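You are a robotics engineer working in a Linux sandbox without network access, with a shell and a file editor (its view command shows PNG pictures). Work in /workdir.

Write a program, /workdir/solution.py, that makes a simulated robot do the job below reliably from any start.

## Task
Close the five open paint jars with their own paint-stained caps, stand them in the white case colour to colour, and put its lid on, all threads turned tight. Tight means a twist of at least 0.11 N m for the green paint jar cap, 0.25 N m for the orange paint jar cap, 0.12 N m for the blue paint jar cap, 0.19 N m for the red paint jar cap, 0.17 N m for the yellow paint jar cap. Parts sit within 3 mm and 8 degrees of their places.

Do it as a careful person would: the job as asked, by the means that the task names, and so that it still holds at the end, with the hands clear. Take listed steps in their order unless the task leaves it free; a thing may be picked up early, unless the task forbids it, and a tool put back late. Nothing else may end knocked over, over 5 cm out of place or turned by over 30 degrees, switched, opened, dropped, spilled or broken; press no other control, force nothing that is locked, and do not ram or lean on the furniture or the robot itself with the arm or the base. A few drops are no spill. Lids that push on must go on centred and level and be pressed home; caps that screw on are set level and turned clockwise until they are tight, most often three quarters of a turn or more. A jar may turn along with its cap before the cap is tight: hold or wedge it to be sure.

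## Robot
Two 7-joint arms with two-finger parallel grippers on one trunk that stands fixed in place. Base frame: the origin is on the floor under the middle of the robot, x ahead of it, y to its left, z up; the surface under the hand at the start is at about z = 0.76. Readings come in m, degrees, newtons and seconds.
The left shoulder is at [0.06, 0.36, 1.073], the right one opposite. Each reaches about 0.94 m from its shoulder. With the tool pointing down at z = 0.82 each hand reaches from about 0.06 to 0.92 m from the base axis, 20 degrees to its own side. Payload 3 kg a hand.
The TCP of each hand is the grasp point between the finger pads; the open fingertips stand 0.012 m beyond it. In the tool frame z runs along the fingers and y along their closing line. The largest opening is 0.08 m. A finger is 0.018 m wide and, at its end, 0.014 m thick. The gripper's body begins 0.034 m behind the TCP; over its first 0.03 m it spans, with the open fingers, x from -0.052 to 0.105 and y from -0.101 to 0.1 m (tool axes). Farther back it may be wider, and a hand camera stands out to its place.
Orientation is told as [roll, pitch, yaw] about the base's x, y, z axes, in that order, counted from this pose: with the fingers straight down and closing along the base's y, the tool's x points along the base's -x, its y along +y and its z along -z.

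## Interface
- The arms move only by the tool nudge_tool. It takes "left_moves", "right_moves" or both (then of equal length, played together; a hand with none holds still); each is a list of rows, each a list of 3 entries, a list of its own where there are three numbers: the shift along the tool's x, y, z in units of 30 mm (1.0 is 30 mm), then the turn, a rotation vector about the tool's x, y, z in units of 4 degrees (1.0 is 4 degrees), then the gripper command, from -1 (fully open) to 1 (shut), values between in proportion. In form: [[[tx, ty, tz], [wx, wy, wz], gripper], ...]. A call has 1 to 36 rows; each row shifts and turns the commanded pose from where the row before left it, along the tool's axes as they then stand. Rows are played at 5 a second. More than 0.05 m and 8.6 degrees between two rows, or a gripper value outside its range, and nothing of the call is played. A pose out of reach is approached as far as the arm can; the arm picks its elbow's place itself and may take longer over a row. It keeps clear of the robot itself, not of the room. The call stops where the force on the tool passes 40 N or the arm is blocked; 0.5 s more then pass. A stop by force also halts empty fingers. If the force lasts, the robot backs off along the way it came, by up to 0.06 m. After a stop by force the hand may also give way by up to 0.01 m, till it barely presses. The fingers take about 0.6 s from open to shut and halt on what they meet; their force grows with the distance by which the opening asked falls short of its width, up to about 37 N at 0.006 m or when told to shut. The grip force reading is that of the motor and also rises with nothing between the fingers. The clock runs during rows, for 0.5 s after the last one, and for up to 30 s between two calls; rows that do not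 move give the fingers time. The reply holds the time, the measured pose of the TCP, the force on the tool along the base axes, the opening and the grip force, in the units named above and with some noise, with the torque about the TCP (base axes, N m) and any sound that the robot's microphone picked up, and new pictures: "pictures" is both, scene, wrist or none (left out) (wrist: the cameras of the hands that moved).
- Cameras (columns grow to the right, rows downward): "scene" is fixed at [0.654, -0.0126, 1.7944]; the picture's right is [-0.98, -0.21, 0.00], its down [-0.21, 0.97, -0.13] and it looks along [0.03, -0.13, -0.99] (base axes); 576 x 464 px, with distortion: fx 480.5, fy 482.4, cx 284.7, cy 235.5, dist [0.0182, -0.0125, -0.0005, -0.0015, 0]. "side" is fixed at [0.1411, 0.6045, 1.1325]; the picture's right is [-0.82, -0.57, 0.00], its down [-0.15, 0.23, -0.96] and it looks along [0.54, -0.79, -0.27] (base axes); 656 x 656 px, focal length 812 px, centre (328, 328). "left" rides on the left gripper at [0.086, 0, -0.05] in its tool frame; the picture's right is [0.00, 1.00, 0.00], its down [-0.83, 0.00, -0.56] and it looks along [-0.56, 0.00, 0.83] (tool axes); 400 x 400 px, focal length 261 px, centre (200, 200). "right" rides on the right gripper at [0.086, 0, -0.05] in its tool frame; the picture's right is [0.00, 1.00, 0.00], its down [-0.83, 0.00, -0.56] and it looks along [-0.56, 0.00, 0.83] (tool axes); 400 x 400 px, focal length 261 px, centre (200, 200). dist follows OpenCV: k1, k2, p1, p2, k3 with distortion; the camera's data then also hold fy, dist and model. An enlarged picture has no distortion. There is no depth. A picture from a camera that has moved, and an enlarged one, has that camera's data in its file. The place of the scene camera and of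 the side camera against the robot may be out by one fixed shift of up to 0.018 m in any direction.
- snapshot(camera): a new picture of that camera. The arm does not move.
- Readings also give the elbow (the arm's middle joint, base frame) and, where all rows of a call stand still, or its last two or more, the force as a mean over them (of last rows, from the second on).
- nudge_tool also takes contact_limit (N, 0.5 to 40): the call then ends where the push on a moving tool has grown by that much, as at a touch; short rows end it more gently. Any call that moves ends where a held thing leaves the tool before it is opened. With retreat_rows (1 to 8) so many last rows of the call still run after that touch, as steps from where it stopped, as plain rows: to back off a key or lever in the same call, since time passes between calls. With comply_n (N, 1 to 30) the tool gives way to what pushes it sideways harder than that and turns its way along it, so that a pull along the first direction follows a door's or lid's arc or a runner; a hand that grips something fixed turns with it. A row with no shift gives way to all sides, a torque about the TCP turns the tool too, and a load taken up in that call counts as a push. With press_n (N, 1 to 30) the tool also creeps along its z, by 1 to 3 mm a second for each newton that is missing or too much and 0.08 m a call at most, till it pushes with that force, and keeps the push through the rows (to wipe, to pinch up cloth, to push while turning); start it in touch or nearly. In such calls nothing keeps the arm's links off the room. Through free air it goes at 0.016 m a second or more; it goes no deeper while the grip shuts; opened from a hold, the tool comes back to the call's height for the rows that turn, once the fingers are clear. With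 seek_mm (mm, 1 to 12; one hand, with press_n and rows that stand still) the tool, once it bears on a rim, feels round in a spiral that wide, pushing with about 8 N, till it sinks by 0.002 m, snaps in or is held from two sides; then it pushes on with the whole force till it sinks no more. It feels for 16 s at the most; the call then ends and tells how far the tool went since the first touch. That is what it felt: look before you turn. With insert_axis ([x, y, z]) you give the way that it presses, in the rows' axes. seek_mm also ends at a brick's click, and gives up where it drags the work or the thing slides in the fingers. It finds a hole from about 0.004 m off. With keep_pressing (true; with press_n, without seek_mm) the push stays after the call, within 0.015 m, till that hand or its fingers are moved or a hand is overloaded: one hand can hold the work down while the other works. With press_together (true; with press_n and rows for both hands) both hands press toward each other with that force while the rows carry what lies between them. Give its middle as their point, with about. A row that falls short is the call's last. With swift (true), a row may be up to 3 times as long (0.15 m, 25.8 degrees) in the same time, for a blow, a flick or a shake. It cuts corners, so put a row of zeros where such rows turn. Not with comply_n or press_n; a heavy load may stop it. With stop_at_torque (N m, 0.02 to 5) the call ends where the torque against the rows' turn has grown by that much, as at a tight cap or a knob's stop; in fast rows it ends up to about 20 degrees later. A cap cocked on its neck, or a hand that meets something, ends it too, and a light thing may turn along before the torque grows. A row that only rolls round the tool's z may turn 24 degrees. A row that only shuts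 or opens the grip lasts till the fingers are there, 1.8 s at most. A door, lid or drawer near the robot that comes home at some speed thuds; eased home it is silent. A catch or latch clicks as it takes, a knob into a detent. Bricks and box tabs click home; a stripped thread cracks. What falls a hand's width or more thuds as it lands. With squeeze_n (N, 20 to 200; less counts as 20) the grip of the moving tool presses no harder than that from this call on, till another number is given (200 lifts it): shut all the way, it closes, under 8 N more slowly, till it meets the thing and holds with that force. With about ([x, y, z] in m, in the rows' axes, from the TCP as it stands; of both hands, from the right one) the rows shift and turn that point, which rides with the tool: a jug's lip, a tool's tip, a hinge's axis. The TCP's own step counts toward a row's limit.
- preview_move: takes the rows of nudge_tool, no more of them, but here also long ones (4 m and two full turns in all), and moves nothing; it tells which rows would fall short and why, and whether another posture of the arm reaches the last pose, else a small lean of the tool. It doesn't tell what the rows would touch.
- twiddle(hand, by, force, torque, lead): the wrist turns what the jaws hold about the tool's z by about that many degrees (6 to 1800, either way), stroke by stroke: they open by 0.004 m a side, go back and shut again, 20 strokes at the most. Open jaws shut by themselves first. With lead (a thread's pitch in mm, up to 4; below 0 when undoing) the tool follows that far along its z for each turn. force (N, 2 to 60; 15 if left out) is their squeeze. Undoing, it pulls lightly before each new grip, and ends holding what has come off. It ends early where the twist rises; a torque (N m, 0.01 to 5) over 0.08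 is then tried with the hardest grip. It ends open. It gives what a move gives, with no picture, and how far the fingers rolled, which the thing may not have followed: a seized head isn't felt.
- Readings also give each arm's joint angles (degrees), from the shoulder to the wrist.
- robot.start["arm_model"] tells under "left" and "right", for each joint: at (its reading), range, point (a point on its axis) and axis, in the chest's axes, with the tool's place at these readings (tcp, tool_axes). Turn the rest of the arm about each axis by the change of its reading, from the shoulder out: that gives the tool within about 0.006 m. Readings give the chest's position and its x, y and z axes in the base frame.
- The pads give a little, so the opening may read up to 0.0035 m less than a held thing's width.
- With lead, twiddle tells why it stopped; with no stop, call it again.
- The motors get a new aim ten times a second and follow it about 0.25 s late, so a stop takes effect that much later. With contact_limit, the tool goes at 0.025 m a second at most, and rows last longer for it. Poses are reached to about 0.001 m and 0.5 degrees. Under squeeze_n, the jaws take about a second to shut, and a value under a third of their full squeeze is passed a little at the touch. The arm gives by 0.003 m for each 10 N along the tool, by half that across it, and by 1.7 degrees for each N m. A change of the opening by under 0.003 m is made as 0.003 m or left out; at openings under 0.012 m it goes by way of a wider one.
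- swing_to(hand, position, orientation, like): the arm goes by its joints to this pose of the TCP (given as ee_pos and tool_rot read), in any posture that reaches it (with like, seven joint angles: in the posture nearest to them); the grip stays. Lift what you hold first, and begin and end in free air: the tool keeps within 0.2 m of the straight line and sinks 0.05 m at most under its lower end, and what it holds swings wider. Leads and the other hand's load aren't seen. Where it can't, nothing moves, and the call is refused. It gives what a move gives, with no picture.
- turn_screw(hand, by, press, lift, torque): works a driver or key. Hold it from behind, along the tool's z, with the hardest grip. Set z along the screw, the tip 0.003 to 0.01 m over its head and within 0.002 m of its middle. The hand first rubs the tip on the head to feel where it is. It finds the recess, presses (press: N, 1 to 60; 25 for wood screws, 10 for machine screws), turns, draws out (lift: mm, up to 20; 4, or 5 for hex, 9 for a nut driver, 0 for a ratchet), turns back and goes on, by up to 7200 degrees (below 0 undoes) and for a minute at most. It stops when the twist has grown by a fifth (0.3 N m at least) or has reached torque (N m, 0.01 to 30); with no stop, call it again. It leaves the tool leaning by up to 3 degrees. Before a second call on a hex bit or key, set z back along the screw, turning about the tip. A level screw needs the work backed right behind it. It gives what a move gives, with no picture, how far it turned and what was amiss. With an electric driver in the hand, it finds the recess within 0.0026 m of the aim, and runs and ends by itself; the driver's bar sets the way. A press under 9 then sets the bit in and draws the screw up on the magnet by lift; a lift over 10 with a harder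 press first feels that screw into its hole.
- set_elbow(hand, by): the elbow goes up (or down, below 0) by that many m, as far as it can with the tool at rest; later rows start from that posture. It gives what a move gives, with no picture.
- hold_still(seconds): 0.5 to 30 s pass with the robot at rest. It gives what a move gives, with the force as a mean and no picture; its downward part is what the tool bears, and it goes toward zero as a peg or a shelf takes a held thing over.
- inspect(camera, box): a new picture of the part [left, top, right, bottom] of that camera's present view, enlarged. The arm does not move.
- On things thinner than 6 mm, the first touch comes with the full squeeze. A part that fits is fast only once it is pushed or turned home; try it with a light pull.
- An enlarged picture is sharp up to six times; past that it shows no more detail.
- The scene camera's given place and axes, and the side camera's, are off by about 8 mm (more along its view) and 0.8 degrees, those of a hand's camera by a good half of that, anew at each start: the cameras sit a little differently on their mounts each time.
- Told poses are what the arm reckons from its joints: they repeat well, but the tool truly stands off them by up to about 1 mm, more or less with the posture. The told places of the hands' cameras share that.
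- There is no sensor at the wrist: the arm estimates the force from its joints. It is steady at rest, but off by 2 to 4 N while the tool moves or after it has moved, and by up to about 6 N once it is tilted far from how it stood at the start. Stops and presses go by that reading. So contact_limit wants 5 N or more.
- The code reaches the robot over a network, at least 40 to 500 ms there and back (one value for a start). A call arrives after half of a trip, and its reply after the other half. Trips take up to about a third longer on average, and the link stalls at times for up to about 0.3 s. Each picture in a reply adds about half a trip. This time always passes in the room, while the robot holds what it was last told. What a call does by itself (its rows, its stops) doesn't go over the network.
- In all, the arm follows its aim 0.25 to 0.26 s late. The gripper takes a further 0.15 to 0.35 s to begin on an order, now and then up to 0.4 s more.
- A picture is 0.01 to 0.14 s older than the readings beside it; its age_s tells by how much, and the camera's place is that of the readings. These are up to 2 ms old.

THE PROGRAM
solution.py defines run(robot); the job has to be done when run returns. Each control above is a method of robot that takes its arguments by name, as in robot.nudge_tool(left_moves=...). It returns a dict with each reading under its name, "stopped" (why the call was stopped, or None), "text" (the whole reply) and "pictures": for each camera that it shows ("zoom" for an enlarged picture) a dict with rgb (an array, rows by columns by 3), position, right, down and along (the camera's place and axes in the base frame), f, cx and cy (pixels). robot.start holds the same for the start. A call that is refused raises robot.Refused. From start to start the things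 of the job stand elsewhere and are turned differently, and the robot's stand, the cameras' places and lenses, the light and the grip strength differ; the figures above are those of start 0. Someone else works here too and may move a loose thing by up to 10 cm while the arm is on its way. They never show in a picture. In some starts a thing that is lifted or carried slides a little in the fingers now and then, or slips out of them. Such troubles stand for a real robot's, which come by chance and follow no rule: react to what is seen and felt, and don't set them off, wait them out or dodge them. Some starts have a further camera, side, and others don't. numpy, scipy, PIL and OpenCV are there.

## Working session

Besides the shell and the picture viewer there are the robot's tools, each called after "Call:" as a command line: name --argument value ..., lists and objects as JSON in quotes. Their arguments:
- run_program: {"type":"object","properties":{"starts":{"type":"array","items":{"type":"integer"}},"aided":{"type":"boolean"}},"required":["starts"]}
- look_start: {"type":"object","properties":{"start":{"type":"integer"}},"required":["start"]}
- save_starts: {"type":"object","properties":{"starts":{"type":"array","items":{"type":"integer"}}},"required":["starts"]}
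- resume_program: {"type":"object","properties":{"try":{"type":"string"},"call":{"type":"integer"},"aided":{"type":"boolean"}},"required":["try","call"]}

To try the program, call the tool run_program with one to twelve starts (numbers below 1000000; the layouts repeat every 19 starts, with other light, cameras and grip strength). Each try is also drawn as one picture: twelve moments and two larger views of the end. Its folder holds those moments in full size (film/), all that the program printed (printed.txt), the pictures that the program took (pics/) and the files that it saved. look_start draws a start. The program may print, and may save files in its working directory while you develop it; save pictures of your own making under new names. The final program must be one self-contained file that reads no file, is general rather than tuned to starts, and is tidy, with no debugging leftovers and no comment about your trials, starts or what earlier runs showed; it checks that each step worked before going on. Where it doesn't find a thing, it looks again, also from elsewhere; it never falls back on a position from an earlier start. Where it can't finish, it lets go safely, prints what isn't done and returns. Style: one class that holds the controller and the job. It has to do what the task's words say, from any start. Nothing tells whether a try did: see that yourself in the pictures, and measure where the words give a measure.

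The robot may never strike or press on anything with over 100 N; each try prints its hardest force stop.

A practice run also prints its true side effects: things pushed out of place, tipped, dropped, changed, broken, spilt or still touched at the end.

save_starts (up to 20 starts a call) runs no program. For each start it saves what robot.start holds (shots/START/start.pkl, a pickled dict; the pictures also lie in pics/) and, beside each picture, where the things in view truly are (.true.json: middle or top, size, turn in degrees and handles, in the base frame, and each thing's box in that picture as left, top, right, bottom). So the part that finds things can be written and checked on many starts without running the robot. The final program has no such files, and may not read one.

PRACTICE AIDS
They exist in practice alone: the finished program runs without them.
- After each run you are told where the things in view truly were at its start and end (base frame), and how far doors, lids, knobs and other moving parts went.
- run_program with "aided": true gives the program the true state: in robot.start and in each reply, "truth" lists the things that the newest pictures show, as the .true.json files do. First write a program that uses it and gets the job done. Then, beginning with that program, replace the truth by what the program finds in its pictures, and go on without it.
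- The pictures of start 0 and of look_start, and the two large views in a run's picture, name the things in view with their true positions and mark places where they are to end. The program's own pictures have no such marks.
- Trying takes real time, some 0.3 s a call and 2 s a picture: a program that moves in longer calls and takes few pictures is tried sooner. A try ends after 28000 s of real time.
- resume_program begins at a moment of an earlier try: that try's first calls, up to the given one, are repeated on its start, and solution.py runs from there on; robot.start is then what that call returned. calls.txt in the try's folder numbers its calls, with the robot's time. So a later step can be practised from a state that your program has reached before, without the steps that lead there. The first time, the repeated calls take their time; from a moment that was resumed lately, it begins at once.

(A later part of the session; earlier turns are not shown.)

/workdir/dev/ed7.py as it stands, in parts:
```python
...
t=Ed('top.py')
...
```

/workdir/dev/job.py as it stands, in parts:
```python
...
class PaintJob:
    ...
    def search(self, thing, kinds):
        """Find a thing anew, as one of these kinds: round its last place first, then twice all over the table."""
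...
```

Call:
run_program --starts '[20000,20001,20002,20003,20004,20005,20006,20007,20008,20009,20010,20011]'

```text
start 20000: the program ran to its end; ended at 996 s after 573 calls; force stops 0; side effects: none; picture: runs/034_start20000/film.png
truly, at the start (base frame, m): paint case middle [0.453, -0.094, 0.769], turned -107.0 degrees; red paint jar middle [0.565, -0.036, 0.779], turned -90.0 degrees; orange paint jar middle [0.565, -0.172, 0.779], turned -90.0 degrees; yellow paint jar middle [0.565, 0.032, 0.779], turned -90.0 degrees; green paint jar middle [0.565, 0.1, 0.779], turned -90.0 degrees; blue paint jar middle [0.565, -0.104, 0.779], turned -90.0 degrees; paint case lid middle [0.451, 0.139, 0.782], turned -75.0 degrees; red paint jar cap middle [0.758, -0.302, 0.766], turned -90.0 degrees; orange paint jar cap middle [0.784, -0.252, 0.766], turned -90.0 degrees; yellow paint jar cap middle [0.758, -0.235, 0.766], turned -90.0 degrees; green paint jar cap middle [0.788, -0.283, 0.766], turned -90.0 degrees; blue paint jar cap middle [0.815, -0.264, 0.766], turned -90.0 degrees; glue gun stand middle [0.68, -0.335, 0.79], turned to 0.0 degrees (shut 0.0, open 80.0); glue gun trigger middle [0.601, -0.332, 0.78], slid to -0.0 (shut 0.0, open 0.014); glue gun middle [0.616, -0.316, 0.782], turned 7.0 degrees; clay saucer middle [0.701, -0.356, 0.767], turned -90.0 degrees
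truly, at the end (base frame, m): paint case middle [0.454, -0.094, 0.769], turned -107.0 degrees; red paint jar middle [0.477, -0.022, 0.783], turned 22.0 degrees; orange paint jar middle [0.466, -0.058, 0.783], turned 34.0 degrees; yellow paint jar middle [0.454, -0.093, 0.783], turned 25.0 degrees; green paint jar middle [0.443, -0.131, 0.783], turned 23.0 degrees; blue paint jar middle [0.432, -0.166, 0.783], turned 22.0 degrees; paint case lid middle [0.454, -0.095, 0.788], turned -107.0 degrees; red paint jar cap middle [0.477, -0.022, 0.799], turned -110.0 degrees; orange paint jar cap middle [0.466, -0.058, 0.799], turned -51.0 degrees; yellow paint jar cap middle [0.454, -0.093, 0.799], turned -90.0 degrees; green paint jar cap middle [0.443, -0.131, 0.799], turned -132.0 degrees; blue paint jar cap middle [0.432, -0.166, 0.799], turned -141.0 degrees; sponge middle [0.51, 0.34, 0.776]; glue gun middle [0.616, -0.316, 0.782], turned 7.0 degrees; glue gun trigger middle [0.601, -0.332, 0.78], slid to -0.0 (shut 0.0, open 0.014); sanding block middle [0.515, 0.52, 0.775], turned -96.0 degrees
truly, parts that move: glue gun stand turns from 0 (shut) to 80 (open) degrees: 0 at the start, 0 to 0 on the way, 0 at the end; glue gun trigger slides from 0 (shut) to 14 (open) mm: -0 at the start, -0 to -0 on the way, -0 at the end; rear axle turns from 0 (shut) to 360 (open) degrees: 0 at the start, 0 to 0 on the way, 0 at the end; steel box lid turns from 0 (shut) to 105 (open) degrees: -0 at the start, -0 to -0 on the way, -0 at the end
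Done: the jars are closed tight, in the case and under the lid.

start 20001: the program ran to its end; ended at 1330 s after 634 calls; force stops 0; side effects: none; picture: runs/034_start20001/film.png
truly, at the start (base frame, m): paint case middle [0.459, -0.055, 0.769], turned -99.0 degrees; red paint jar middle [0.565, 0.014, 0.779], turned -90.0 degrees; orange paint jar middle [0.565, -0.122, 0.779], turned -90.0 degrees; yellow paint jar middle [0.565, 0.082, 0.779], turned -90.0 degrees; green paint jar middle [0.565, 0.15, 0.779], turned -90.0 degrees; blue paint jar middle [0.578, -0.047, 0.779], turned -89.0 degrees; paint case lid middle [0.461, 0.217, 0.782], turned -85.0 degrees; red paint jar cap middle [0.758, -0.252, 0.766], turned -90.0 degrees; orange paint jar cap middle [0.784, -0.202, 0.766], turned -90.0 degrees; yellow paint jar cap middle [0.758, -0.185, 0.766], turned -90.0 degrees; green paint jar cap middle [0.788, -0.233, 0.766], turned -90.0 degrees; blue paint jar cap middle [0.83, -0.203, 0.766], turned -89.0 degrees; glue gun stand middle [0.68, -0.285, 0.79], turned to 0.0 degrees (shut 0.0, open 80.0); glue gun trigger middle [0.601, -0.282, 0.78], slid to -0.0 (shut 0.0, open 0.014); glue gun middle [0.616, -0.266, 0.782], turned 7.0 degrees; clay saucer middle [0.701, -0.306, 0.767], turned -90.0 degrees
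truly, at the end (base frame, m): paint case middle [0.46, -0.057, 0.769], turned -99.0 degrees; red paint jar middle [0.472, 0.018, 0.783], turned -57.0 degrees; orange paint jar middle [0.467, -0.02, 0.783], turned 48.0 degrees; yellow paint jar middle [0.46, -0.058, 0.783], turned 24.0 degrees; green paint jar middle [0.455, -0.095, 0.783], turned 21.0 degrees; blue paint jar middle [0.449, -0.133, 0.783], turned 33.0 degrees; paint case lid middle [0.461, -0.057, 0.788], turned -99.0 degrees; red paint jar cap middle [0.472, 0.018, 0.799], turned -66.0 degrees; orange paint jar cap middle [0.467, -0.02, 0.799], turned -77.0 degrees; yellow paint jar cap middle [0.46, -0.058, 0.799], turned -43.0 degrees; green paint jar cap middle [0.455, -0.095, 0.799], turned -103.0 degrees; blue paint jar cap middle [0.449, -0.133, 0.799], turned -134.0 degrees; sponge middle [0.51, 0.39, 0.776]; glue gun middle [0.616, -0.266, 0.782], turned 7.0 degrees; rear axle middle [0.558, -0.477, 0.772], turned to 0.0 degrees (shut 0.0, open 360.0); glue gun trigger middle [0.601, -0.282, 0.78], slid to -0.0 (shut 0.0, open 0.014)
truly, parts that move: glue gun stand turns from 0 (shut) to 80 (open) degrees: 0 at the start, 0 to 0 on the way, 0 at the end; glue gun trigger slides from 0 (shut) to 14 (open) mm: -0 at the start, -0 to -0 on the way, -0 at the end; steel box lid turns from 0 (shut) to 105 (open) degrees: -0 at the start, -0 to -0 on the way, -0 at the end; front axle turns from 0 (shut) to 360 (open) degrees: 0 at the start, 0 to 0 on the way, 0 at the end; rear axle turns from 0 (shut) to 360 (open) degrees: 0 at the start, 0 to 0 on the way, 0 at the end
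992 s: the right hand was stopped: stopped in row 4 (right hand): the held thing left the tool; the commanded pose is now the measured one
Done: the jars are closed tight, in the case and under the lid.

start 20002: the program ran to its end; ended at 1276 s after 716 calls; force stops 0; side effects: none; picture: runs/034_start20002/film.png
truly, at the start (base frame, m): paint case middle [0.529, -0.092, 0.769], turned -94.0 degrees; red paint jar middle [0.615, -0.086, 0.779], turned -90.0 degrees; orange paint jar middle [0.615, -0.222, 0.779], turned -90.0 degrees; yellow paint jar middle [0.615, -0.018, 0.779], turned -90.0 degrees; green paint jar middle [0.615, 0.05, 0.779], turned -90.0 degrees; blue paint jar middle [0.638, -0.147, 0.779], turned -89.0 degrees; paint case lid middle [0.599, 0.165, 0.782], turned 176.0 degrees; red paint jar cap middle [0.808, -0.352, 0.766], turned -90.0 degrees; orange paint jar cap middle [0.834, -0.302, 0.766], turned -90.0 degrees; yellow paint jar cap middle [0.808, -0.285, 0.766], turned -90.0 degrees; green paint jar cap middle [0.838, -0.333, 0.766], turned -90.0 degrees; blue paint jar cap middle [0.89, -0.304, 0.766], turned -89.0 degrees; glue gun trigger middle [0.651, -0.382, 0.78], slid to -0.0 (shut 0.0, open 0.014); glue gun middle [0.666, -0.366, 0.782], turned 7.0 degrees; glue gun stand middle [0.73, -0.385, 0.79], turned to 0.0 degrees (shut 0.0, open 80.0); toy wheel middle [0.734, -0.188, 0.763], turned -90.0 degrees
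truly, at the end (base frame, m): paint case middle [0.531, -0.093, 0.769], turned -93.0 degrees; red paint jar middle [0.536, -0.017, 0.783], turned 40.0 degrees; orange paint jar middle [0.533, -0.054, 0.783], turned 68.0 degrees; yellow paint jar middle [0.531, -0.093, 0.783], turned 38.0 degrees; green paint jar middle [0.528, -0.131, 0.783], turned -172.0 degrees; blue paint jar middle [0.527, -0.169, 0.783], turned 42.0 degrees; paint case lid middle [0.531, -0.093, 0.788], turned 87.0 degrees; red paint jar cap middle [0.536, -0.017, 0.799], turned -8.0 degrees; orange paint jar cap middle [0.533, -0.054, 0.799], turned -68.0 degrees; yellow paint jar cap middle [0.531, -0.093, 0.799], turned -37.0 degrees; green paint jar cap middle [0.528, -0.131, 0.799], turned 119.0 degrees; blue paint jar cap middle [0.527, -0.169, 0.799], turned -39.0 degrees; sponge middle [0.56, 0.29, 0.776]; sanding block middle [0.565, 0.47, 0.775], turned -96.0 degrees; glue gun middle [0.666, -0.366, 0.782], turned 7.0 degrees; glue gun trigger middle [0.651, -0.382, 0.78], slid to -0.0 (shut 0.0, open 0.014)
truly, parts that move: glue gun trigger slides from 0 (shut) to 14 (open) mm: -0 at the start, -0 to -0 on the way, -0 at the end; glue gun stand turns from 0 (shut) to 80 (open) degrees: 0 at the start, 0 to 0 on the way, 0 at the end; steel box lid turns from 0 (shut) to 105 (open) degrees: -0 at the start, -0 to -0 on the way, -0 at the end; rear axle turns from 0 (shut) to 360 (open) degrees: 0 at the start, 0 to 0 on the way, 0 at the end
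652 s: the green cap did not go onto its jar
1046 s: the right hand was stopped: stopped in row 5 (right hand): the held thing left the tool; the commanded pose is now the measured one
Done: the jars are closed tight, in the case and under the lid.

start 20003: the program ran to its end; ended at 1217 s after 604 calls; force stops 0; side effects: none; picture: runs/034_start20003/film.png
truly, at the start (base frame, m): paint case middle [0.462, -0.072, 0.769], turned -118.0 degrees; red paint jar middle [0.565, -0.036, 0.779], turned -90.0 degrees; orange paint jar middle [0.565, -0.172, 0.779], turned -90.0 degrees; yellow paint jar middle [0.565, 0.032, 0.779], turned -90.0 degrees; green paint jar middle [0.565, 0.1, 0.779], turned -90.0 degrees; blue paint jar middle [0.565, -0.104, 0.779], turned -90.0 degrees; paint case lid middle [0.56, 0.195, 0.782], turned -179.0 degrees; red paint jar cap middle [0.758, -0.302, 0.766], turned -90.0 degrees; orange paint jar cap middle [0.784, -0.252, 0.766], turned -90.0 degrees; yellow paint jar cap middle [0.758, -0.235, 0.766], turned -90.0 degrees; green paint jar cap middle [0.788, -0.283, 0.766], turned -90.0 degrees; blue paint jar cap middle [0.815, -0.264, 0.766], turned -90.0 degrees; glue gun trigger middle [0.601, -0.332, 0.78], slid to -0.0 (shut 0.0, open 0.014); glue gun middle [0.616, -0.316, 0.782], turned 7.0 degrees; glue gun stand middle [0.68, -0.335, 0.79], turned to 0.0 degrees (shut 0.0, open 80.0); sponge middle [0.51, 0.34, 0.776]
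truly, at the end (base frame, m): paint case middle [0.463, -0.069, 0.769], turned -118.0 degrees; red paint jar middle [0.499, -0.002, 0.783], turned 3.0 degrees; orange paint jar middle [0.482, -0.035, 0.783], turned 41.0 degrees; yellow paint jar middle [0.463, -0.068, 0.783], turned 17.0 degrees; green paint jar middle [0.445, -0.102, 0.783], turned 13.0 degrees; blue paint jar middle [0.428, -0.135, 0.783], turned 12.0 degrees; paint case lid middle [0.464, -0.069, 0.788], turned -118.0 degrees; red paint jar cap middle [0.499, -0.002, 0.799], turned -134.0 degrees; orange paint jar cap middle [0.482, -0.035, 0.799], turned 15.0 degrees; yellow paint jar cap middle [0.463, -0.068, 0.799], turned -96.0 degrees; green paint jar cap middle [0.445, -0.102, 0.799], turned -113.0 degrees; blue paint jar cap middle [0.428, -0.135, 0.799], turned -153.0 degrees; sponge middle [0.51, 0.34, 0.776]; glue gun middle [0.616, -0.316, 0.782], turned 7.0 degrees; glue gun trigger middle [0.601, -0.332, 0.78], slid to -0.0 (shut 0.0, open 0.014); sanding block middle [0.515, 0.52, 0.775], turned -96.0 degrees
truly, parts that move: glue gun trigger slides from 0 (shut) to 14 (open) mm: -0 at the start, -0 to -0 on the way, -0 at the end; glue gun stand turns from 0 (shut) to 80 (open) degrees: 0 at the start, 0 to 0 on the way, 0 at the end; rear axle turns from 0 (shut) to 360 (open) degrees: 0 at the start, 0 to 0 on the way, 0 at the end; steel box lid turns from 0 (shut) to 105 (open) degrees: -0 at the start, -0 to -0 on the way, -0 at the end
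176 s: the fingers met something beside the orange cap
Done: the jars are closed tight, in the case and under the lid.

start 20004: the program ran to its end; ended at 1195 s after 648 calls; force stops 0; side effects: none; picture: runs/034_start20004/film.png
truly, at the start (base frame, m): paint case middle [0.508, -0.031, 0.769], turned -105.0 degrees; red paint jar middle [0.615, 0.014, 0.779], turned -90.0 degrees; orange paint jar middle [0.615, -0.122, 0.779], turned -90.0 degrees; yellow paint jar middle [0.615, 0.082, 0.779], turned -90.0 degrees; green paint jar middle [0.615, 0.15, 0.779], turned -90.0 degrees; blue paint jar middle [0.615, -0.054, 0.779], turned -90.0 degrees; paint case lid middle [0.622, 0.256, 0.782], turned -180.0 degrees; red paint jar cap middle [0.808, -0.252, 0.766], turned -90.0 degrees; orange paint jar cap middle [0.834, -0.202, 0.766], turned -90.0 degrees; yellow paint jar cap middle [0.808, -0.185, 0.766], turned -90.0 degrees; green paint jar cap middle [0.838, -0.233, 0.766], turned -90.0 degrees; blue paint jar cap middle [0.865, -0.214, 0.766], turned -90.0 degrees; sponge middle [0.56, 0.39, 0.776]; wooden plaque middle [0.68, 0.395, 0.766], turned -86.0 degrees; glue gun trigger middle [0.651, -0.282, 0.78], slid to -0.0 (shut 0.0, open 0.014); glue gun middle [0.666, -0.266, 0.782], turned 7.0 degrees
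truly, at the end (base frame, m): paint case middle [0.509, -0.029, 0.769], turned -105.0 degrees; red paint jar middle [0.529, 0.045, 0.783], turned 17.0 degrees; orange paint jar middle [0.52, 0.008, 0.783], turned 39.0 degrees; yellow paint jar middle [0.509, -0.028, 0.783], turned 36.0 degrees; green paint jar middle [0.498, -0.065, 0.783], turned 34.0 degrees; blue paint jar middle [0.489, -0.103, 0.783], turned -90.0 degrees; paint case lid middle [0.509, -0.029, 0.788], turned -105.0 degrees; red paint jar cap middle [0.529, 0.045, 0.799], turned -109.0 degrees; orange paint jar cap middle [0.52, 0.008, 0.799], turned -48.0 degrees; yellow paint jar cap middle [0.509, -0.028, 0.799], turned -76.0 degrees; green paint jar cap middle [0.498, -0.065, 0.799], turned -92.0 degrees; blue paint jar cap middle [0.489, -0.103, 0.799], turned -171.0 degrees; sponge middle [0.56, 0.39, 0.776]; rear axle middle [0.608, -0.477, 0.772], turned to 0.0 degrees (shut 0.0, open 360.0); glue gun middle [0.666, -0.266, 0.782], turned 7.0 degrees; glue gun trigger middle [0.651, -0.282, 0.78], slid to -0.0 (shut 0.0, open 0.014)
truly, parts that move: glue gun trigger slides from 0 (shut) to 14 (open) mm: -0 at the start, -0 to -0 on the way, -0 at the end; rear axle turns from 0 (shut) to 360 (open) degrees: 0 at the start, 0 to 0 on the way, 0 at the end; glue gun stand turns from 0 (shut) to 80 (open) degrees: 0 at the start, 0 to 0 on the way, 0 at the end; steel box lid turns from 0 (shut) to 105 (open) degrees: -0 at the start, -0 to -0 on the way, -0 at the end
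870 s: the left hand met something beside the blue jar
Done: the jars are closed tight, in the case and under the lid.

start 20005: the program ran to its end; ended at 1087 s after 564 calls; force stops 0; side effects: none; picture: runs/034_start20005/film.png
truly, at the start (base frame, m): paint case middle [0.519, -0.122, 0.769], turned -107.0 degrees; red paint jar middle [0.615, -0.086, 0.779], turned -90.0 degrees; orange paint jar middle [0.615, -0.222, 0.779], turned -90.0 degrees; yellow paint jar middle [0.615, -0.018, 0.779], turned -90.0 degrees; green paint jar middle [0.615, 0.05, 0.779], turned -90.0 degrees; blue paint jar middle [0.615, -0.154, 0.779], turned -90.0 degrees; paint case lid middle [0.525, 0.161, 0.782], turned -176.0 degrees; red paint jar cap middle [0.808, -0.352, 0.766], turned -90.0 degrees; orange paint jar cap middle [0.834, -0.302, 0.766], turned -90.0 degrees; yellow paint jar cap middle [0.808, -0.285, 0.766], turned -90.0 degrees; green paint jar cap middle [0.838, -0.333, 0.766], turned -90.0 degrees; blue paint jar cap middle [0.865, -0.314, 0.766], turned -90.0 degrees; glue gun trigger middle [0.651, -0.382, 0.78], slid to -0.0 (shut 0.0, open 0.014); glue gun middle [0.667, -0.366, 0.782], turned 7.0 degrees; sponge middle [0.56, 0.29, 0.776]; glue gun stand middle [0.73, -0.385, 0.79], turned to 0.0 degrees (shut 0.0, open 80.0)
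truly, at the end (base frame, m): paint case middle [0.519, -0.124, 0.769], turned -107.0 degrees; red paint jar middle [0.542, -0.05, 0.783], turned 41.0 degrees; orange paint jar middle [0.53, -0.088, 0.783], turned 53.0 degrees; yellow paint jar middle [0.52, -0.124, 0.783], turned 48.0 degrees; green paint jar middle [0.509, -0.16, 0.783], turned 32.0 degrees; blue paint jar middle [0.497, -0.197, 0.783], turned 48.0 degrees; paint case lid middle [0.52, -0.124, 0.788], turned -107.0 degrees; red paint jar cap middle [0.542, -0.05, 0.799], turned 9.0 degrees; orange paint jar cap middle [0.53, -0.088, 0.799], turned 138.0 degrees; yellow paint jar cap middle [0.52, -0.124, 0.799], turned -71.0 degrees; green paint jar cap middle [0.509, -0.16, 0.799], turned 9.0 degrees; blue paint jar cap middle [0.497, -0.197, 0.799], turned -33.0 degrees; sponge middle [0.56, 0.29, 0.776]; sanding block middle [0.565, 0.47, 0.775], turned -96.0 degrees; glue gun middle [0.667, -0.366, 0.782], turned 7.0 degrees; glue gun trigger middle [0.651, -0.382, 0.78], slid to -0.0 (shut 0.0, open 0.014)
truly, parts that move: glue gun trigger slides from 0 (shut) to 14 (open) mm: -0 at the start, -0 to -0 on the way, -0 at the end; glue gun stand turns from 0 (shut) to 80 (open) degrees: 0 at the start, 0 to 0 on the way, 0 at the end; rear axle turns from 0 (shut) to 360 (open) degrees: 0 at the start, 0 to 0 on the way, 0 at the end; steel box lid turns from 0 (shut) to 105 (open) degrees: -0 at the start, -0 to -0 on the way, -0 at the end
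Done: the jars are closed tight, in the case and under the lid.

start 20006: the program ran to its end; ended at 1057 s after 563 calls; force stops 0; side effects: none; picture: runs/034_start20006/film.png
truly, at the start (base frame, m): paint case middle [0.561, -0.115, 0.769], turned -86.0 degrees; red paint jar middle [0.665, -0.086, 0.779], turned -90.0 degrees; orange paint jar middle [0.665, -0.222, 0.779], turned -90.0 degrees; yellow paint jar middle [0.665, -0.018, 0.779], turned -90.0 degrees; green paint jar middle [0.665, 0.05, 0.779], turned -90.0 degrees; blue paint jar middle [0.669, -0.163, 0.779], turned -86.0 degrees; paint case lid middle [0.563, 0.117, 0.782], turned 72.0 degrees; red paint jar cap middle [0.858, -0.352, 0.766], turned -90.0 degrees; orange paint jar cap middle [0.884, -0.302, 0.766], turned -90.0 degrees; yellow paint jar cap middle [0.858, -0.285, 0.766], turned -90.0 degrees; green paint jar cap middle [0.888, -0.333, 0.766], turned -90.0 degrees; blue paint jar cap middle [0.931, -0.302, 0.766], turned -86.0 degrees; sponge middle [0.61, 0.29, 0.776]; wooden plaque middle [0.73, 0.295, 0.766], turned -86.0 degrees; glue gun trigger middle [0.701, -0.382, 0.78], slid to -0.0 (shut 0.0, open 0.014); glue gun middle [0.716, -0.366, 0.782], turned 7.0 degrees
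truly, at the end (base frame, m): paint case middle [0.562, -0.114, 0.769], turned -87.0 degrees; red paint jar middle [0.557, -0.037, 0.783], turned 63.0 degrees; orange paint jar middle [0.56, -0.076, 0.783], turned 60.0 degrees; yellow paint jar middle [0.563, -0.113, 0.783], turned 47.0 degrees; green paint jar middle [0.564, -0.151, 0.783], turned 41.0 degrees; blue paint jar middle [0.566, -0.189, 0.783], turned 71.0 degrees; paint case lid middle [0.562, -0.114, 0.788], turned 93.0 degrees; red paint jar cap middle [0.557, -0.037, 0.799], turned 27.0 degrees; orange paint jar cap middle [0.56, -0.076, 0.799], turned -47.0 degrees; yellow paint jar cap middle [0.563, -0.113, 0.799], turned -32.0 degrees; green paint jar cap middle [0.564, -0.151, 0.799], turned 5.0 degrees; blue paint jar cap middle [0.566, -0.189, 0.799], turned 1.0 degrees; sponge middle [0.61, 0.29, 0.776]; glue gun middle [0.716, -0.366, 0.782], turned 7.0 degrees; glue gun trigger middle [0.701, -0.382, 0.78], slid to -0.0 (shut 0.0, open 0.014); wooden plaque middle [0.73, 0.295, 0.766], turned -86.0 degrees
truly, parts that move: glue gun trigger slides from 0 (shut) to 14 (open) mm: -0 at the start, -0 to -0 on the way, -0 at the end; glue gun stand turns from 0 (shut) to 80 (open) degrees: 0 at the start, 0 to 0 on the way, 0 at the end; steel box lid turns from 0 (shut) to 105 (open) degrees: -0 at the start, -0 to -0 on the way, -0 at the end; rear axle turns from 0 (shut) to 360 (open) degrees: 0 at the start, 0 to 0 on the way, 0 at the end
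Done: the jars are closed tight, in the case and under the lid.

start 20007: the program ran to its end; ended at 1074 s after 549 calls; force stops 0; side effects: none; picture: runs/034_start20007/film.png
truly, at the start (base frame, m): paint case middle [0.572, -0.085, 0.769], turned -98.0 degrees; red paint jar middle [0.665, -0.086, 0.779], turned -90.0 degrees; orange paint jar middle [0.665, -0.222, 0.779], turned -90.0 degrees; yellow paint jar middle [0.665, -0.018, 0.779], turned -90.0 degrees; green paint jar middle [0.665, 0.05, 0.779], turned -90.0 degrees; blue paint jar middle [0.665, -0.154, 0.779], turned -90.0 degrees; paint case lid middle [0.676, 0.176, 0.782], turned -179.0 degrees; red paint jar cap middle [0.858, -0.352, 0.766], turned -90.0 degrees; orange paint jar cap middle [0.884, -0.302, 0.766], turned -90.0 degrees; yellow paint jar cap middle [0.858, -0.285, 0.766], turned -90.0 degrees; green paint jar cap middle [0.888, -0.333, 0.766], turned -90.0 degrees; blue paint jar cap middle [0.915, -0.314, 0.766], turned -90.0 degrees; glue gun trigger middle [0.701, -0.382, 0.78], slid to -0.0 (shut 0.0, open 0.014); glue gun middle [0.716, -0.366, 0.782], turned 7.0 degrees; glue gun stand middle [0.78, -0.385, 0.79], turned to 0.0 degrees (shut 0.0, open 80.0); sponge middle [0.61, 0.29, 0.776]
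truly, at the end (base frame, m): paint case middle [0.575, -0.082, 0.769], turned -98.0 degrees; red paint jar middle [0.586, -0.007, 0.783], turned 49.0 degrees; orange paint jar middle [0.581, -0.044, 0.783], turned 58.0 degrees; yellow paint jar middle [0.576, -0.081, 0.783], turned 27.0 degrees; green paint jar middle [0.571, -0.12, 0.783], turned 44.0 degrees; blue paint jar middle [0.565, -0.156, 0.783], turned 47.0 degrees; paint case lid middle [0.576, -0.082, 0.788], turned -98.0 degrees; red paint jar cap middle [0.586, -0.007, 0.799], turned 14.0 degrees; orange paint jar cap middle [0.581, -0.044, 0.799], turned -39.0 degrees; yellow paint jar cap middle [0.576, -0.081, 0.799], turned -43.0 degrees; green paint jar cap middle [0.571, -0.12, 0.799], turned 17.0 degrees; blue paint jar cap middle [0.565, -0.156, 0.799], turned -14.0 degrees; sponge middle [0.61, 0.29, 0.776]; sanding block middle [0.615, 0.47, 0.775], turned -96.0 degrees; glue gun middle [0.716, -0.366, 0.782], turned 7.0 degrees; glue gun trigger middle [0.701, -0.382, 0.78], slid to -0.0 (shut 0.0, open 0.014)
truly, parts that move: glue gun trigger slides from 0 (shut) to 14 (open) mm: -0 at the start, -0 to -0 on the way, -0 at the end; glue gun stand turns from 0 (shut) to 80 (open) degrees: 0 at the start, 0 to 0 on the way, 0 at the end; rear axle turns from 0 (shut) to 360 (open) degrees: 0 at the start, 0 to 0 on the way, 0 at the end; steel box lid turns from 0 (shut) to 105 (open) degrees: -0 at the start, -0 to -0 on the way, -0 at the end
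Done: the jars are closed tight, in the case and under the lid.

start 20008: the program ran to its end; ended at 998 s after 555 calls; force stops 0; side effects: none; picture: runs/034_start20008/film.png
truly, at the start (base frame, m): paint case middle [0.456, -0.066, 0.769], turned -90.0 degrees; red paint jar middle [0.565, -0.036, 0.779], turned -90.0 degrees; orange paint jar middle [0.565, -0.172, 0.779], turned -90.0 degrees; yellow paint jar middle [0.565, 0.032, 0.779], turned -90.0 degrees; green paint jar middle [0.565, 0.1, 0.779], turned -90.0 degrees; blue paint jar middle [0.567, -0.097, 0.779], turned -89.0 degrees; paint case lid middle [0.469, 0.17, 0.782], turned -93.0 degrees; red paint jar cap middle [0.758, -0.302, 0.766], turned -90.0 degrees; orange paint jar cap middle [0.784, -0.252, 0.766], turned -90.0 degrees; yellow paint jar cap middle [0.758, -0.235, 0.766], turned -90.0 degrees; green paint jar cap middle [0.788, -0.283, 0.766], turned -90.0 degrees; blue paint jar cap middle [0.819, -0.252, 0.766], turned -89.0 degrees; glue gun trigger middle [0.601, -0.332, 0.78], slid to -0.0 (shut 0.0, open 0.014); glue gun middle [0.617, -0.316, 0.782], turned 7.0 degrees; sponge middle [0.51, 0.34, 0.776]; glue gun stand middle [0.68, -0.335, 0.79], turned to 0.0 degrees (shut 0.0, open 80.0)
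truly, at the end (base frame, m): paint case middle [0.457, -0.066, 0.769], turned -90.0 degrees; red paint jar middle [0.458, 0.01, 0.783], turned 43.0 degrees; orange paint jar middle [0.458, -0.028, 0.783], turned 98.0 degrees; yellow paint jar middle [0.458, -0.066, 0.783], turned 39.0 degrees; green paint jar middle [0.458, -0.103, 0.783], turned 25.0 degrees; blue paint jar middle [0.458, -0.142, 0.783], turned 46.0 degrees; paint case lid middle [0.458, -0.067, 0.788], turned -90.0 degrees; red paint jar cap middle [0.458, 0.01, 0.799], turned -94.0 degrees; orange paint jar cap middle [0.458, -0.028, 0.799], turned 43.0 degrees; yellow paint jar cap middle [0.458, -0.066, 0.799], turned -32.0 degrees; green paint jar cap middle [0.458, -0.103, 0.799], turned -95.0 degrees; blue paint jar cap middle [0.458, -0.142, 0.799], turned -35.0 degrees; sponge middle [0.51, 0.34, 0.776]; glue gun middle [0.617, -0.316, 0.782], turned 7.0 degrees; glue gun trigger middle [0.601, -0.332, 0.78], slid to -0.0 (shut 0.0, open 0.014); sanding block middle [0.515, 0.52, 0.775], turned -96.0 degrees
truly, parts that move: glue gun trigger slides from 0 (shut) to 14 (open) mm: -0 at the start, -0 to -0 on the way, -0 at the end; glue gun stand turns from 0 (shut) to 80 (open) degrees: 0 at the start, 0 to 0 on the way, 0 at the end; rear axle turns from 0 (shut) to 360 (open) degrees: 0 at the start, 0 to 0 on the way, 0 at the end; steel box lid turns from 0 (shut) to 105 (open) degrees: -0 at the start, -0 to -0 on the way, -0 at the end
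Done: the jars are closed tight, in the case and under the lid.

start 20009: the program ran to its end; ended at 1044 s after 573 calls; force stops 0; side effects: none; picture: runs/034_start20009/film.png
truly, at the start (base frame, m): paint case middle [0.464, -0.063, 0.769], turned -83.0 degrees; red paint jar middle [0.565, -0.036, 0.779], turned -90.0 degrees; orange paint jar middle [0.565, -0.172, 0.779], turned -90.0 degrees; yellow paint jar middle [0.565, 0.032, 0.779], turned -90.0 degrees; green paint jar middle [0.565, 0.1, 0.779], turned -90.0 degrees; blue paint jar middle [0.573, -0.091, 0.779], turned -91.0 degrees; paint case lid middle [0.486, 0.161, 0.782], turned -103.0 degrees; red paint jar cap middle [0.758, -0.302, 0.766], turned -90.0 degrees; orange paint jar cap middle [0.784, -0.252, 0.766], turned -90.0 degrees; yellow paint jar cap middle [0.758, -0.235, 0.766], turned -90.0 degrees; green paint jar cap middle [0.788, -0.283, 0.766], turned -90.0 degrees; blue paint jar cap middle [0.82, -0.255, 0.766], turned -91.0 degrees; glue gun trigger middle [0.601, -0.332, 0.78], slid to -0.0 (shut 0.0, open 0.014); glue gun middle [0.617, -0.316, 0.782], turned 7.0 degrees; wooden plaque middle [0.63, 0.345, 0.766], turned -86.0 degrees; glue gun stand middle [0.68, -0.335, 0.79], turned to 0.0 degrees (shut 0.0, open 80.0)
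truly, at the end (base frame, m): paint case middle [0.465, -0.064, 0.769], turned -83.0 degrees; red paint jar middle [0.456, 0.013, 0.783], turned 49.0 degrees; orange paint jar middle [0.46, -0.026, 0.783], turned 105.0 degrees; yellow paint jar middle [0.465, -0.063, 0.783], turned 48.0 degrees; green paint jar middle [0.469, -0.101, 0.783], turned 39.0 degrees; blue paint jar middle [0.474, -0.14, 0.783], turned 60.0 degrees; paint case lid middle [0.465, -0.063, 0.788], turned -83.0 degrees; red paint jar cap middle [0.456, 0.013, 0.799], turned -87.0 degrees; orange paint jar cap middle [0.46, -0.026, 0.799], turned -36.0 degrees; yellow paint jar cap middle [0.465, -0.063, 0.799], turned -26.0 degrees; green paint jar cap middle [0.469, -0.101, 0.799], turned -88.0 degrees; blue paint jar cap middle [0.474, -0.14, 0.799], turned 0.0 degrees; sponge middle [0.51, 0.34, 0.776]; glue gun middle [0.617, -0.316, 0.782], turned 7.0 degrees; glue gun trigger middle [0.601, -0.332, 0.78], slid to -0.0 (shut 0.0, open 0.014); sanding block middle [0.515, 0.52, 0.775], turned -96.0 degrees
truly, parts that move: glue gun trigger slides from 0 (shut) to 14 (open) mm: -0 at the start, -0 to -0 on the way, -0 at the end; glue gun stand turns from 0 (shut) to 80 (open) degrees: 0 at the start, 0 to 0 on the way, 0 at the end; rear axle turns from 0 (shut) to 360 (open) degrees: 0 at the start, 0 to 0 on the way, 0 at the end; steel box lid turns from 0 (shut) to 105 (open) degrees: -0 at the start, -0 to -0 on the way, -0 at the end
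Done: the jars are closed tight, in the case and under the lid.

start 20010: the program ran to its end; ended at 1005 s after 570 calls; force stops 0; side effects: none; picture: runs/034_start20010/film.png
truly, at the start (base frame, m): paint case middle [0.47, -0.033, 0.769], turned -83.0 degrees; red paint jar middle [0.565, 0.014, 0.779], turned -90.0 degrees; orange paint jar middle [0.565, -0.122, 0.779], turned -90.0 degrees; yellow paint jar middle [0.565, 0.082, 0.779], turned -90.0 degrees; green paint jar middle [0.565, 0.15, 0.779], turned -90.0 degrees; blue paint jar middle [0.567, -0.074, 0.779], turned -84.0 degrees; paint case lid middle [0.46, 0.206, 0.782], turned -61.0 degrees; red paint jar cap middle [0.758, -0.252, 0.766], turned -90.0 degrees; orange paint jar cap middle [0.784, -0.202, 0.766], turned -90.0 degrees; yellow paint jar cap middle [0.758, -0.185, 0.766], turned -90.0 degrees; green paint jar cap middle [0.788, -0.233, 0.766], turned -90.0 degrees; blue paint jar cap middle [0.833, -0.206, 0.766], turned -84.0 degrees; glue gun trigger middle [0.601, -0.282, 0.78], slid to -0.0 (shut 0.0, open 0.014); glue gun middle [0.616, -0.266, 0.782], turned 7.0 degrees; glue gun stand middle [0.68, -0.285, 0.79], turned to 0.0 degrees (shut 0.0, open 80.0); sponge middle [0.51, 0.39, 0.776]
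truly, at the end (base frame, m): paint case middle [0.47, -0.033, 0.769], turned -83.0 degrees; red paint jar middle [0.46, 0.042, 0.783], turned 81.0 degrees; orange paint jar middle [0.466, 0.005, 0.783], turned 62.0 degrees; yellow paint jar middle [0.47, -0.033, 0.783], turned 48.0 degrees; green paint jar middle [0.475, -0.072, 0.783], turned 66.0 degrees; blue paint jar middle [0.479, -0.109, 0.783], turned 53.0 degrees; paint case lid middle [0.47, -0.033, 0.788], turned -83.0 degrees; red paint jar cap middle [0.46, 0.042, 0.799], turned 64.0 degrees; orange paint jar cap middle [0.466, 0.005, 0.799], turned -55.0 degrees; yellow paint jar cap middle [0.47, -0.033, 0.799], turned -17.0 degrees; green paint jar cap middle [0.475, -0.072, 0.799], turned -58.0 degrees; blue paint jar cap middle [0.479, -0.109, 0.799], turned -27.0 degrees; sponge middle [0.51, 0.39, 0.776]; glue gun middle [0.616, -0.266, 0.782], turned 7.0 degrees; rear axle middle [0.558, -0.477, 0.772], turned to 0.0 degrees (shut 0.0, open 360.0); glue gun trigger middle [0.601, -0.282, 0.78], slid to -0.0 (shut 0.0, open 0.014)
truly, parts that move: glue gun trigger slides from 0 (shut) to 14 (open) mm: -0 at the start, -0 to -0 on the way, -0 at the end; glue gun stand turns from 0 (shut) to 80 (open) degrees: 0 at the start, 0 to 0 on the way, 0 at the end; rear axle turns from 0 (shut) to 360 (open) degrees: 0 at the start, 0 to 0 on the way, 0 at the end; steel box lid turns from 0 (shut) to 105 (open) degrees: -0 at the start, -0 to -0 on the way, -0 at the end
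Done: the jars are closed tight, in the case and under the lid.

start 20011: the program ran to its end; ended at 997 s after 566 calls; force stops 0; side effects: none; picture: runs/034_start20011/film.png
truly, at the start (base frame, m): paint case middle [0.553, -0.158, 0.769], turned 85.0 degrees; red paint jar middle [0.665, -0.086, 0.779], turned -90.0 degrees; orange paint jar middle [0.665, -0.222, 0.779], turned -90.0 degrees; yellow paint jar middle [0.665, -0.018, 0.779], turned -90.0 degrees; green paint jar middle [0.665, 0.05, 0.779], turned -90.0 degrees; blue paint jar middle [0.665, -0.154, 0.779], turned -90.0 degrees; paint case lid middle [0.57, 0.113, 0.782], turned -112.0 degrees; red paint jar cap middle [0.858, -0.352, 0.766], turned -90.0 degrees; orange paint jar cap middle [0.884, -0.302, 0.766], turned -90.0 degrees; yellow paint jar cap middle [0.858, -0.285, 0.766], turned -90.0 degrees; green paint jar cap middle [0.888, -0.333, 0.766], turned -90.0 degrees; blue paint jar cap middle [0.915, -0.314, 0.766], turned -90.0 degrees; glue gun trigger middle [0.701, -0.382, 0.78], slid to -0.0 (shut 0.0, open 0.014); glue gun middle [0.716, -0.366, 0.782], turned 7.0 degrees; sponge middle [0.61, 0.29, 0.776]; glue gun stand middle [0.78, -0.385, 0.79], turned to 0.0 degrees (shut 0.0, open 80.0)
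truly, at the end (base frame, m): paint case middle [0.556, -0.158, 0.769], turned 84.0 degrees; red paint jar middle [0.547, -0.233, 0.783], turned 39.0 degrees; orange paint jar middle [0.552, -0.195, 0.783], turned 55.0 degrees; yellow paint jar middle [0.557, -0.158, 0.783], turned 50.0 degrees; green paint jar middle [0.56, -0.12, 0.783], turned 51.0 degrees; blue paint jar middle [0.563, -0.082, 0.783], turned 45.0 degrees; paint case lid middle [0.556, -0.158, 0.788], turned -95.0 degrees; red paint jar cap middle [0.547, -0.233, 0.799], turned 20.0 degrees; orange paint jar cap middle [0.552, -0.195, 0.799], turned -40.0 degrees; yellow paint jar cap middle [0.557, -0.158, 0.799], turned -56.0 degrees; green paint jar cap middle [0.56, -0.12, 0.799], turned 14.0 degrees; blue paint jar cap middle [0.563, -0.082, 0.799], turned -11.0 degrees; sponge middle [0.61, 0.29, 0.776]; sanding block middle [0.615, 0.47, 0.775], turned -96.0 degrees; glue gun middle [0.716, -0.366, 0.782], turned 7.0 degrees; glue gun trigger middle [0.701, -0.382, 0.78], slid to -0.0 (shut 0.0, open 0.014)
truly, parts that move: glue gun trigger slides from 0 (shut) to 14 (open) mm: -0 at the start, -0 to -0 on the way, -0 at the end; glue gun stand turns from 0 (shut) to 80 (open) degrees: 0 at the start, 0 to 0 on the way, 0 at the end; rear axle turns from 0 (shut) to 360 (open) degrees: 0 at the start, 0 to 0 on the way, 0 at the end; steel box lid turns from 0 (shut) to 105 (open) degrees: -0 at the start, -0 to -0 on the way, -0 at the end
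Done: the jars are closed tight, in the case and under the lid.
```

```bash
cd /workdir && ls runs/034_start20001 && for s in 20001 20002 20003 20004; do echo == $s; grep -n -B7 -A3 MISHAP runs/034_start$s/log.txt | cut -c1-190; done; grep -h SOUND runs/034_*/log.txt | head
```

```text
calls.txt
data.pkl
film
film.png
log.txt
pics
printed.txt
solution.py
== 20001
194- 967.0   feel set_down<tighten<close right short 5.4 [0.5676 0.152  0.802 ] True
195- 969.8 READ_CASE call 465 [45.4, 46.2, -0.2, 83.7, 0.3, 50.1, -24.9]
196- 975.6 STOW call 468 red closed jar [0.567  0.0155] 0 [42.8, 13.6, -10.5, 123.8, 17.7, 59.5, 30.0]
197- 984.1   measure red closed jar [0.5679 0.0168] 0 [0.9 1.3 0. ] [0.71, 0.71, 0.23, 0.28, 0.23] 
198- 988.6   feel take<stow<stow_jars right short 0.9 [0.5674 0.0166 0.7993] False
199- 990.6   clasp right 0.03 0.0292 30.9
200- 990.6 STOP 475 travel<hover<stow<stow_jars stopped in row 4 (right hand): the held thing left the tool; the commanded pose is now the measured one
201: 992.2 MISHAP 475 the right hand was stopped: stopped in row 4 (right hand): the held thing left the tool; the commanded pose is now the measured one ['stow', 'hover', 'travel', 'arrive'
202- 997.1 SEARCH call 477  case [ 0.4579 -0.0567] 81 ['case'] [17.3, -26.7, -18.5, 159.1, -11.2, 46.9, -61.5]
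203-1009.5 READ_CASE call 483 [17.2, -26.8, -18.4, 159.2, -11.4, 46.9, -61.1]
204-1014.1 SEARCH call 486 red closed jar [0.5679 0.0168] 0 ['closed jar', 'lying jar'] [26.6, 13.7, 6.1, 123.6, 13.7, 59.0, 33.0]
== 20002
159- 636.9   feel lower<screw_on<close_j right short 12.3 [0.6159 0.0509 0.8106] True
160- 640.1   feel lower<screw_on<close_j right short 12.8 [0.6183 0.0509 0.8112] True
161- 642.4   feel lower<screw_on<close_j right short 12.7 [0.6171 0.0498 0.8111] True
162- 644.7   feel lower<screw_on<close_j right short 12.8 [0.6153 0.049  0.8112] True
163- 647.1   feel lower<screw_on<close_j right short 12.9 [0.6141 0.0495 0.8112] True
164- 649.5   feel lower<screw_on<close_j right short 12.7 [0.615  0.0526 0.8111] True
165- 651.8   feel lower<screw_on<close_j right short 12.4 [0.617  0.0525 0.8108] True
166: 651.8 MISHAP 375 the green cap did not go onto its jar ['close_jar', 'screw_on'] [22.9, -27.5, -24.2, 158.8, -15.1, 47.9, 11.3] [18.4, 47.3, 21.3, 91.1, -21.5, 45.7, -167.6]
167- 659.4   feel set_down<clear_hands<c right short 5.5 [ 0.3986 -0.0289  0.773 ] True
168- 666.1 SEARCH call 383 green open jar [0.6155 0.0504] 0 ['closed jar', 'lying jar', 'open jar'] [-2.6, -25.5, 2.8, 159.3, 1.6, 46.3, -71.4]
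169- 672.1   scan right [0.6155 0.0504] zooms 1 [('open jar', [0.616, 0.05], 0.63, 104)]
--
258-1023.4   feel lower<stow<stow_jars right short 7.1 [ 0.5303 -0.0928  0.8041] True
259-1025.7 READ_CASE call 587 [45.8, 19.7, -15.6, 129.5, 10.1, 31.6, -63.5]
260-1031.1 STOW call 590 green closed jar [0.6191 0.0527] 0 [49.1, 22.4, -24.8, 112.4, 20.7, 66.4, 17.3]
261-1038.2   measure green closed jar [0.6198 0.0541] 0 [0.7 1.4 0. ] [0.68, 0.68, 0.17, 0.27, 0.27] 
262-1042.3   feel take<stow<stow_jars right short 0.6 [0.6197 0.0547 0.7999] False
263-1044.1   clasp right 0.03 0.0292 31.6
264-1044.1 STOP 597 travel<hover<stow<stow_jars stopped in row 5 (right hand): the held thing left the tool; the commanded pose is now the measured one
265:1045.6 MISHAP 597 the right hand was stopped: stopped in row 5 (right hand): the held thing left the tool; the commanded pose is now the measured one ['stow', 'hover', 'travel', 'arrive'
266-1048.9 SEARCH call 598  case [ 0.5288 -0.0935] 86 ['case'] [23.4, -27.9, -24.9, 159.1, -15.3, 47.7, -58.8]
267-1059.5 READ_CASE call 603 [23.2, -27.9, -24.6, 159.4, -15.5, 47.2, -58.3]
268-1063.6 SEARCH call 606 green closed jar [0.6198 0.0541] 0 ['closed jar', 'lying jar'] [31.2, 20.4, -5.7, 112.9, 13.4, 65.0, 21.8]
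== 20003
32- 139.7   feel hand_over<turn_over<cl left short 0.6 [ 0.388  -0.0224  0.9144] False
33- 141.6   clasp left 0.03 0.0288 17.7
34- 156.3   feel set_down<hand_over<tur left short 7.4 [ 0.3906 -0.0253  0.7754] True
35- 164.8 SCREW_ON call 90 orange open jar [ 0.5666 -0.1736] 0 orange cap [ 0.39  -0.025] 0 150 [-17.4, -26.8, 18.5, 159.3, 11.5, 46.7, -78.8]
36- 169.6   measure orange cap [ 0.3923 -0.0311] 0 [ 2.3 -6.1  0. ] [0.87, 0.87, 0.44] 
37- 171.3   measure orange cap [ 0.3927 -0.0314] 0 [ 0.4 -0.3  0. ] [0.9, 0.9, 0.47] 
38- 176.1   feel take<screw_on<close_ja right short 19.8 [ 0.3926 -0.0311  0.7933] True
39: 176.1 MISHAP 97 the fingers met something beside the orange cap ['close_jar', 'screw_on', 'take'] [22.7, -27.8, -24.3, 159.2, -15.1, 47.3, 11.4] [15.2, 22.7, 24.9, 141.2, -28.3, 20.2, -8
40- 180.1 SEARCH call 98 orange open jar [ 0.5666 -0.1736] 0 ['closed jar', 'lying jar', 'open jar'] [-19.3, -26.9, 20.4, 159.1, 12.7, 47.1, -79.3]
41- 184.5   scan right [ 0.5666 -0.1736] zooms 1 [('open jar', [0.567, -0.173], 0.58, 11)]
42- 197.2   measure orange open jar [ 0.5651 -0.1727] 0 [-1.7 -0.   0. ] [0.81, 0.81] 
== 20004
194- 841.9   fit measure_aloft moved [ 0.2  0.  -0.1] turn [0.3 0.8 0. ] sup 0.87
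195- 841.9   load [ 0.   0.1 -0. ]
196- 846.5   feel lower<screw_on<close_j right short 6.6 [ 0.6156 -0.0535  0.8047] True
197- 851.8 TIGHTEN call 471 blue closed jar [ 0.6172 -0.0544] 0 [56.9, 42.5, -29.7, 105.7, 31.6, 40.0, 76.0]
198- 859.6   fit measure_aloft moved [ 0.1 -0.1 -0.4] turn [0.1 0.6 0. ] sup 0.86
199- 859.6   load [-0.3 -0.1 -0.1]
200- 869.5   feel tighten<close_jar<clos left short 22.9 [ 0.3999 -0.0058  0.8834] True
201: 869.5 MISHAP 478 the left hand met something beside the blue jar ['close_jar', 'tighten'] [5.1, 25.3, 20.2, 144.2, 112.0, 77.5, -172.2] [47.0, 2.3, -2.8, 141.9, 0.2, 36.0, -96.2]
202- 884.8   feel set_down<clear_hands<c right short 6.0 [ 0.6178 -0.0543  0.8026] True
203- 891.6 SEARCH call 489 blue closed jar [ 0.6172 -0.0544] 0 ['closed jar', 'lying jar', 'open jar'] [25.7, -28.2, -27.3, 158.7, -16.9, 48.2, -57.0]
204- 896.8   scan right [ 0.6172 -0.0544] zooms 1 [('closed j', [0.617, -0.055], 0.65, None)]
```

```bash
cd /workdir && python - <<'E'
import re,glob,numpy as np
for f in sorted(glob.glob('runs/034_*/log.txt')):
    out=[];cur=None
    for l in open(f):
        if 'TIGHTEN' in l: cur=[l.split()[4],[]]; out.append(cur)
        m=re.search(r'twist yawR (\S+) left (\S+)',l)
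        if m and cur: cur[1].append(float(m.group(2)))
    print(f[9:19],' | '.join('%s n%d %s'%(c[0],len(t),' '.join('%.2f'%(abs(x-t[0])/1.7) for x in t[-2:])) for c,t in out if t))
E
grep -A22 -m1 TIGHTEN runs/034_start20005/log.txt | cut -c1-140
```

```text
start20000 o n6 0.12 0.35 | y n6 0.00 0.29 | b n6 0.00 0.71 | g n6 0.00 0.53 | r n6 0.00 0.71
start20001 y n6 0.06 0.59 | b n6 0.12 0.47 | o n6 0.06 0.35 | r n6 0.00 0.47 | g n6 0.00 0.47
start20002 y n6 0.06 0.59 | o n6 0.18 0.41 | r n6 0.12 0.76 | b n6 0.12 0.71 | g n6 0.00 0.53
start20003 y n6 0.00 0.35 | b n6 0.00 0.82 | r n6 0.06 0.65 | o n6 0.00 0.71 | g n6 0.06 0.65
start20004 o n6 0.00 0.88 | y n6 0.00 1.12 | g n6 0.12 0.59 | r n6 0.00 0.71 | b n6 1.00 0.29
start20005 r n6 0.06 0.59 | o n6 0.06 0.71 | y n6 0.06 0.71 | g n6 0.06 0.65 | b n7 0.59 0.53
start20006 y n6 0.06 0.47 | r n6 0.00 3.12 | b n6 0.12 1.00 | o n6 0.06 0.53 | g n6 0.06 0.94
start20007 y n9 0.35 0.59 | r n6 0.06 0.35 | o n6 0.06 0.18 | g n6 0.00 0.65 | b n6 0.00 0.47
start20008 y n6 0.00 0.35 | r n6 0.00 0.59 | g n6 0.00 0.59 | o n7 0.24 0.41 | b n6 0.00 0.41
start20009 y n6 0.00 0.76 | g n6 0.06 0.47 | r n6 0.06 0.88 | b n6 0.00 0.35 | o n7 0.29 0.35
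start20010 y n6 0.00 0.53 | b n6 0.06 0.53 | r n7 0.53 0.59 | o n6 0.00 0.65 | g n6 0.00 0.29
start20011 r n6 0.06 0.82 | o n6 0.00 0.41 | y n6 0.00 0.59 | b n6 0.00 0.76 | g n6 0.06 0.35
 182.8 TIGHTEN call 105 red closed jar [ 0.6191 -0.0836] 0 [56.9, 41.6, -31.6, 108.4, 33.2, 39.1, 75.1]
 190.8   fit measure_aloft moved [ 0.4 -0.1 -1.5] turn [0.6 0.5 0. ] sup 0.86
 190.8   load [-1.2  0.1 -0.5]
 202.0   feel tighten<close_jar<clos left short 1.0 [ 0.3994 -0.0374  0.8846] False
 203.9   clasp left 0.03 0.0284 43.0
 205.6   twist yawR 115 left 0.10 [-0.5, 0.0, 0.6]
 207.5   twist yawR 90 left 0.10 [-0.6, -0.3, -1.5]
 209.2   twist yawR 65 left -0.30 [-1.9, 0.5, -1.2]
 210.9   twist yawR 41 left -0.70 [-0.2, -0.7, -1.2]
 214.0   twist yawR 140 left 0.00 [0.0, -0.4, -1.5]
 215.4   clasp right 0.03 0.0288 43.1
 217.1   twist yawR 116 left -0.90 [0.3, -0.3, -0.3]
 232.2   feel set_down<tighten<close right short 6.0 [ 0.6201 -0.0835  0.8029] True
 253.7   fit study moved [-0.1  0.1  0. ] turn [0. 0. 0.] sup 0.86
 253.7   fit study moved [ 0. -0.  0.] turn [0. 0. 0.] sup 0.80
 253.7   fit study moved [0.  0.2 0. ] turn [0. 0. 0.] sup 0.77
 253.7   fit study moved [-0.2  0.2  0. ] turn [0. 0. 0.] sup 0.80
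 253.7 plan ('orange', -50, 5) fixed 4.2 caps 5.1 [('orange', 'up', [0.834, -0.302]), ('green', 'up', [0.839, -0.333]), ('blue', 'up', [0.86
 253.7 MAKE_ROOM call 143 orange open jar [ 0.614  -0.2231] 0 [1.9, 52.8, 2.9, 60.6, -5.4, 57.1, -163.9]
 253.7 TURN_OVER call 143 orange cap, mouth up [ 0.8337 -0.3023] 0 -50 5 [1.9, 52.8, 2.9, 60.6, -5.4, 57.1, -163.9]
 268.1   measure orange cap, mouth up [ 0.8344 -0.3025] 0 [ 0.7 -0.2  0. ] [0.69, 0.69, 0.68, 0.77, 0.53] 
 273.9   feel take<turn_over<close_j right short 0.9 [ 0.8355 -0.3028  0.7752] False
 275.4   clasp right 0.03 0.0288 17.0
```

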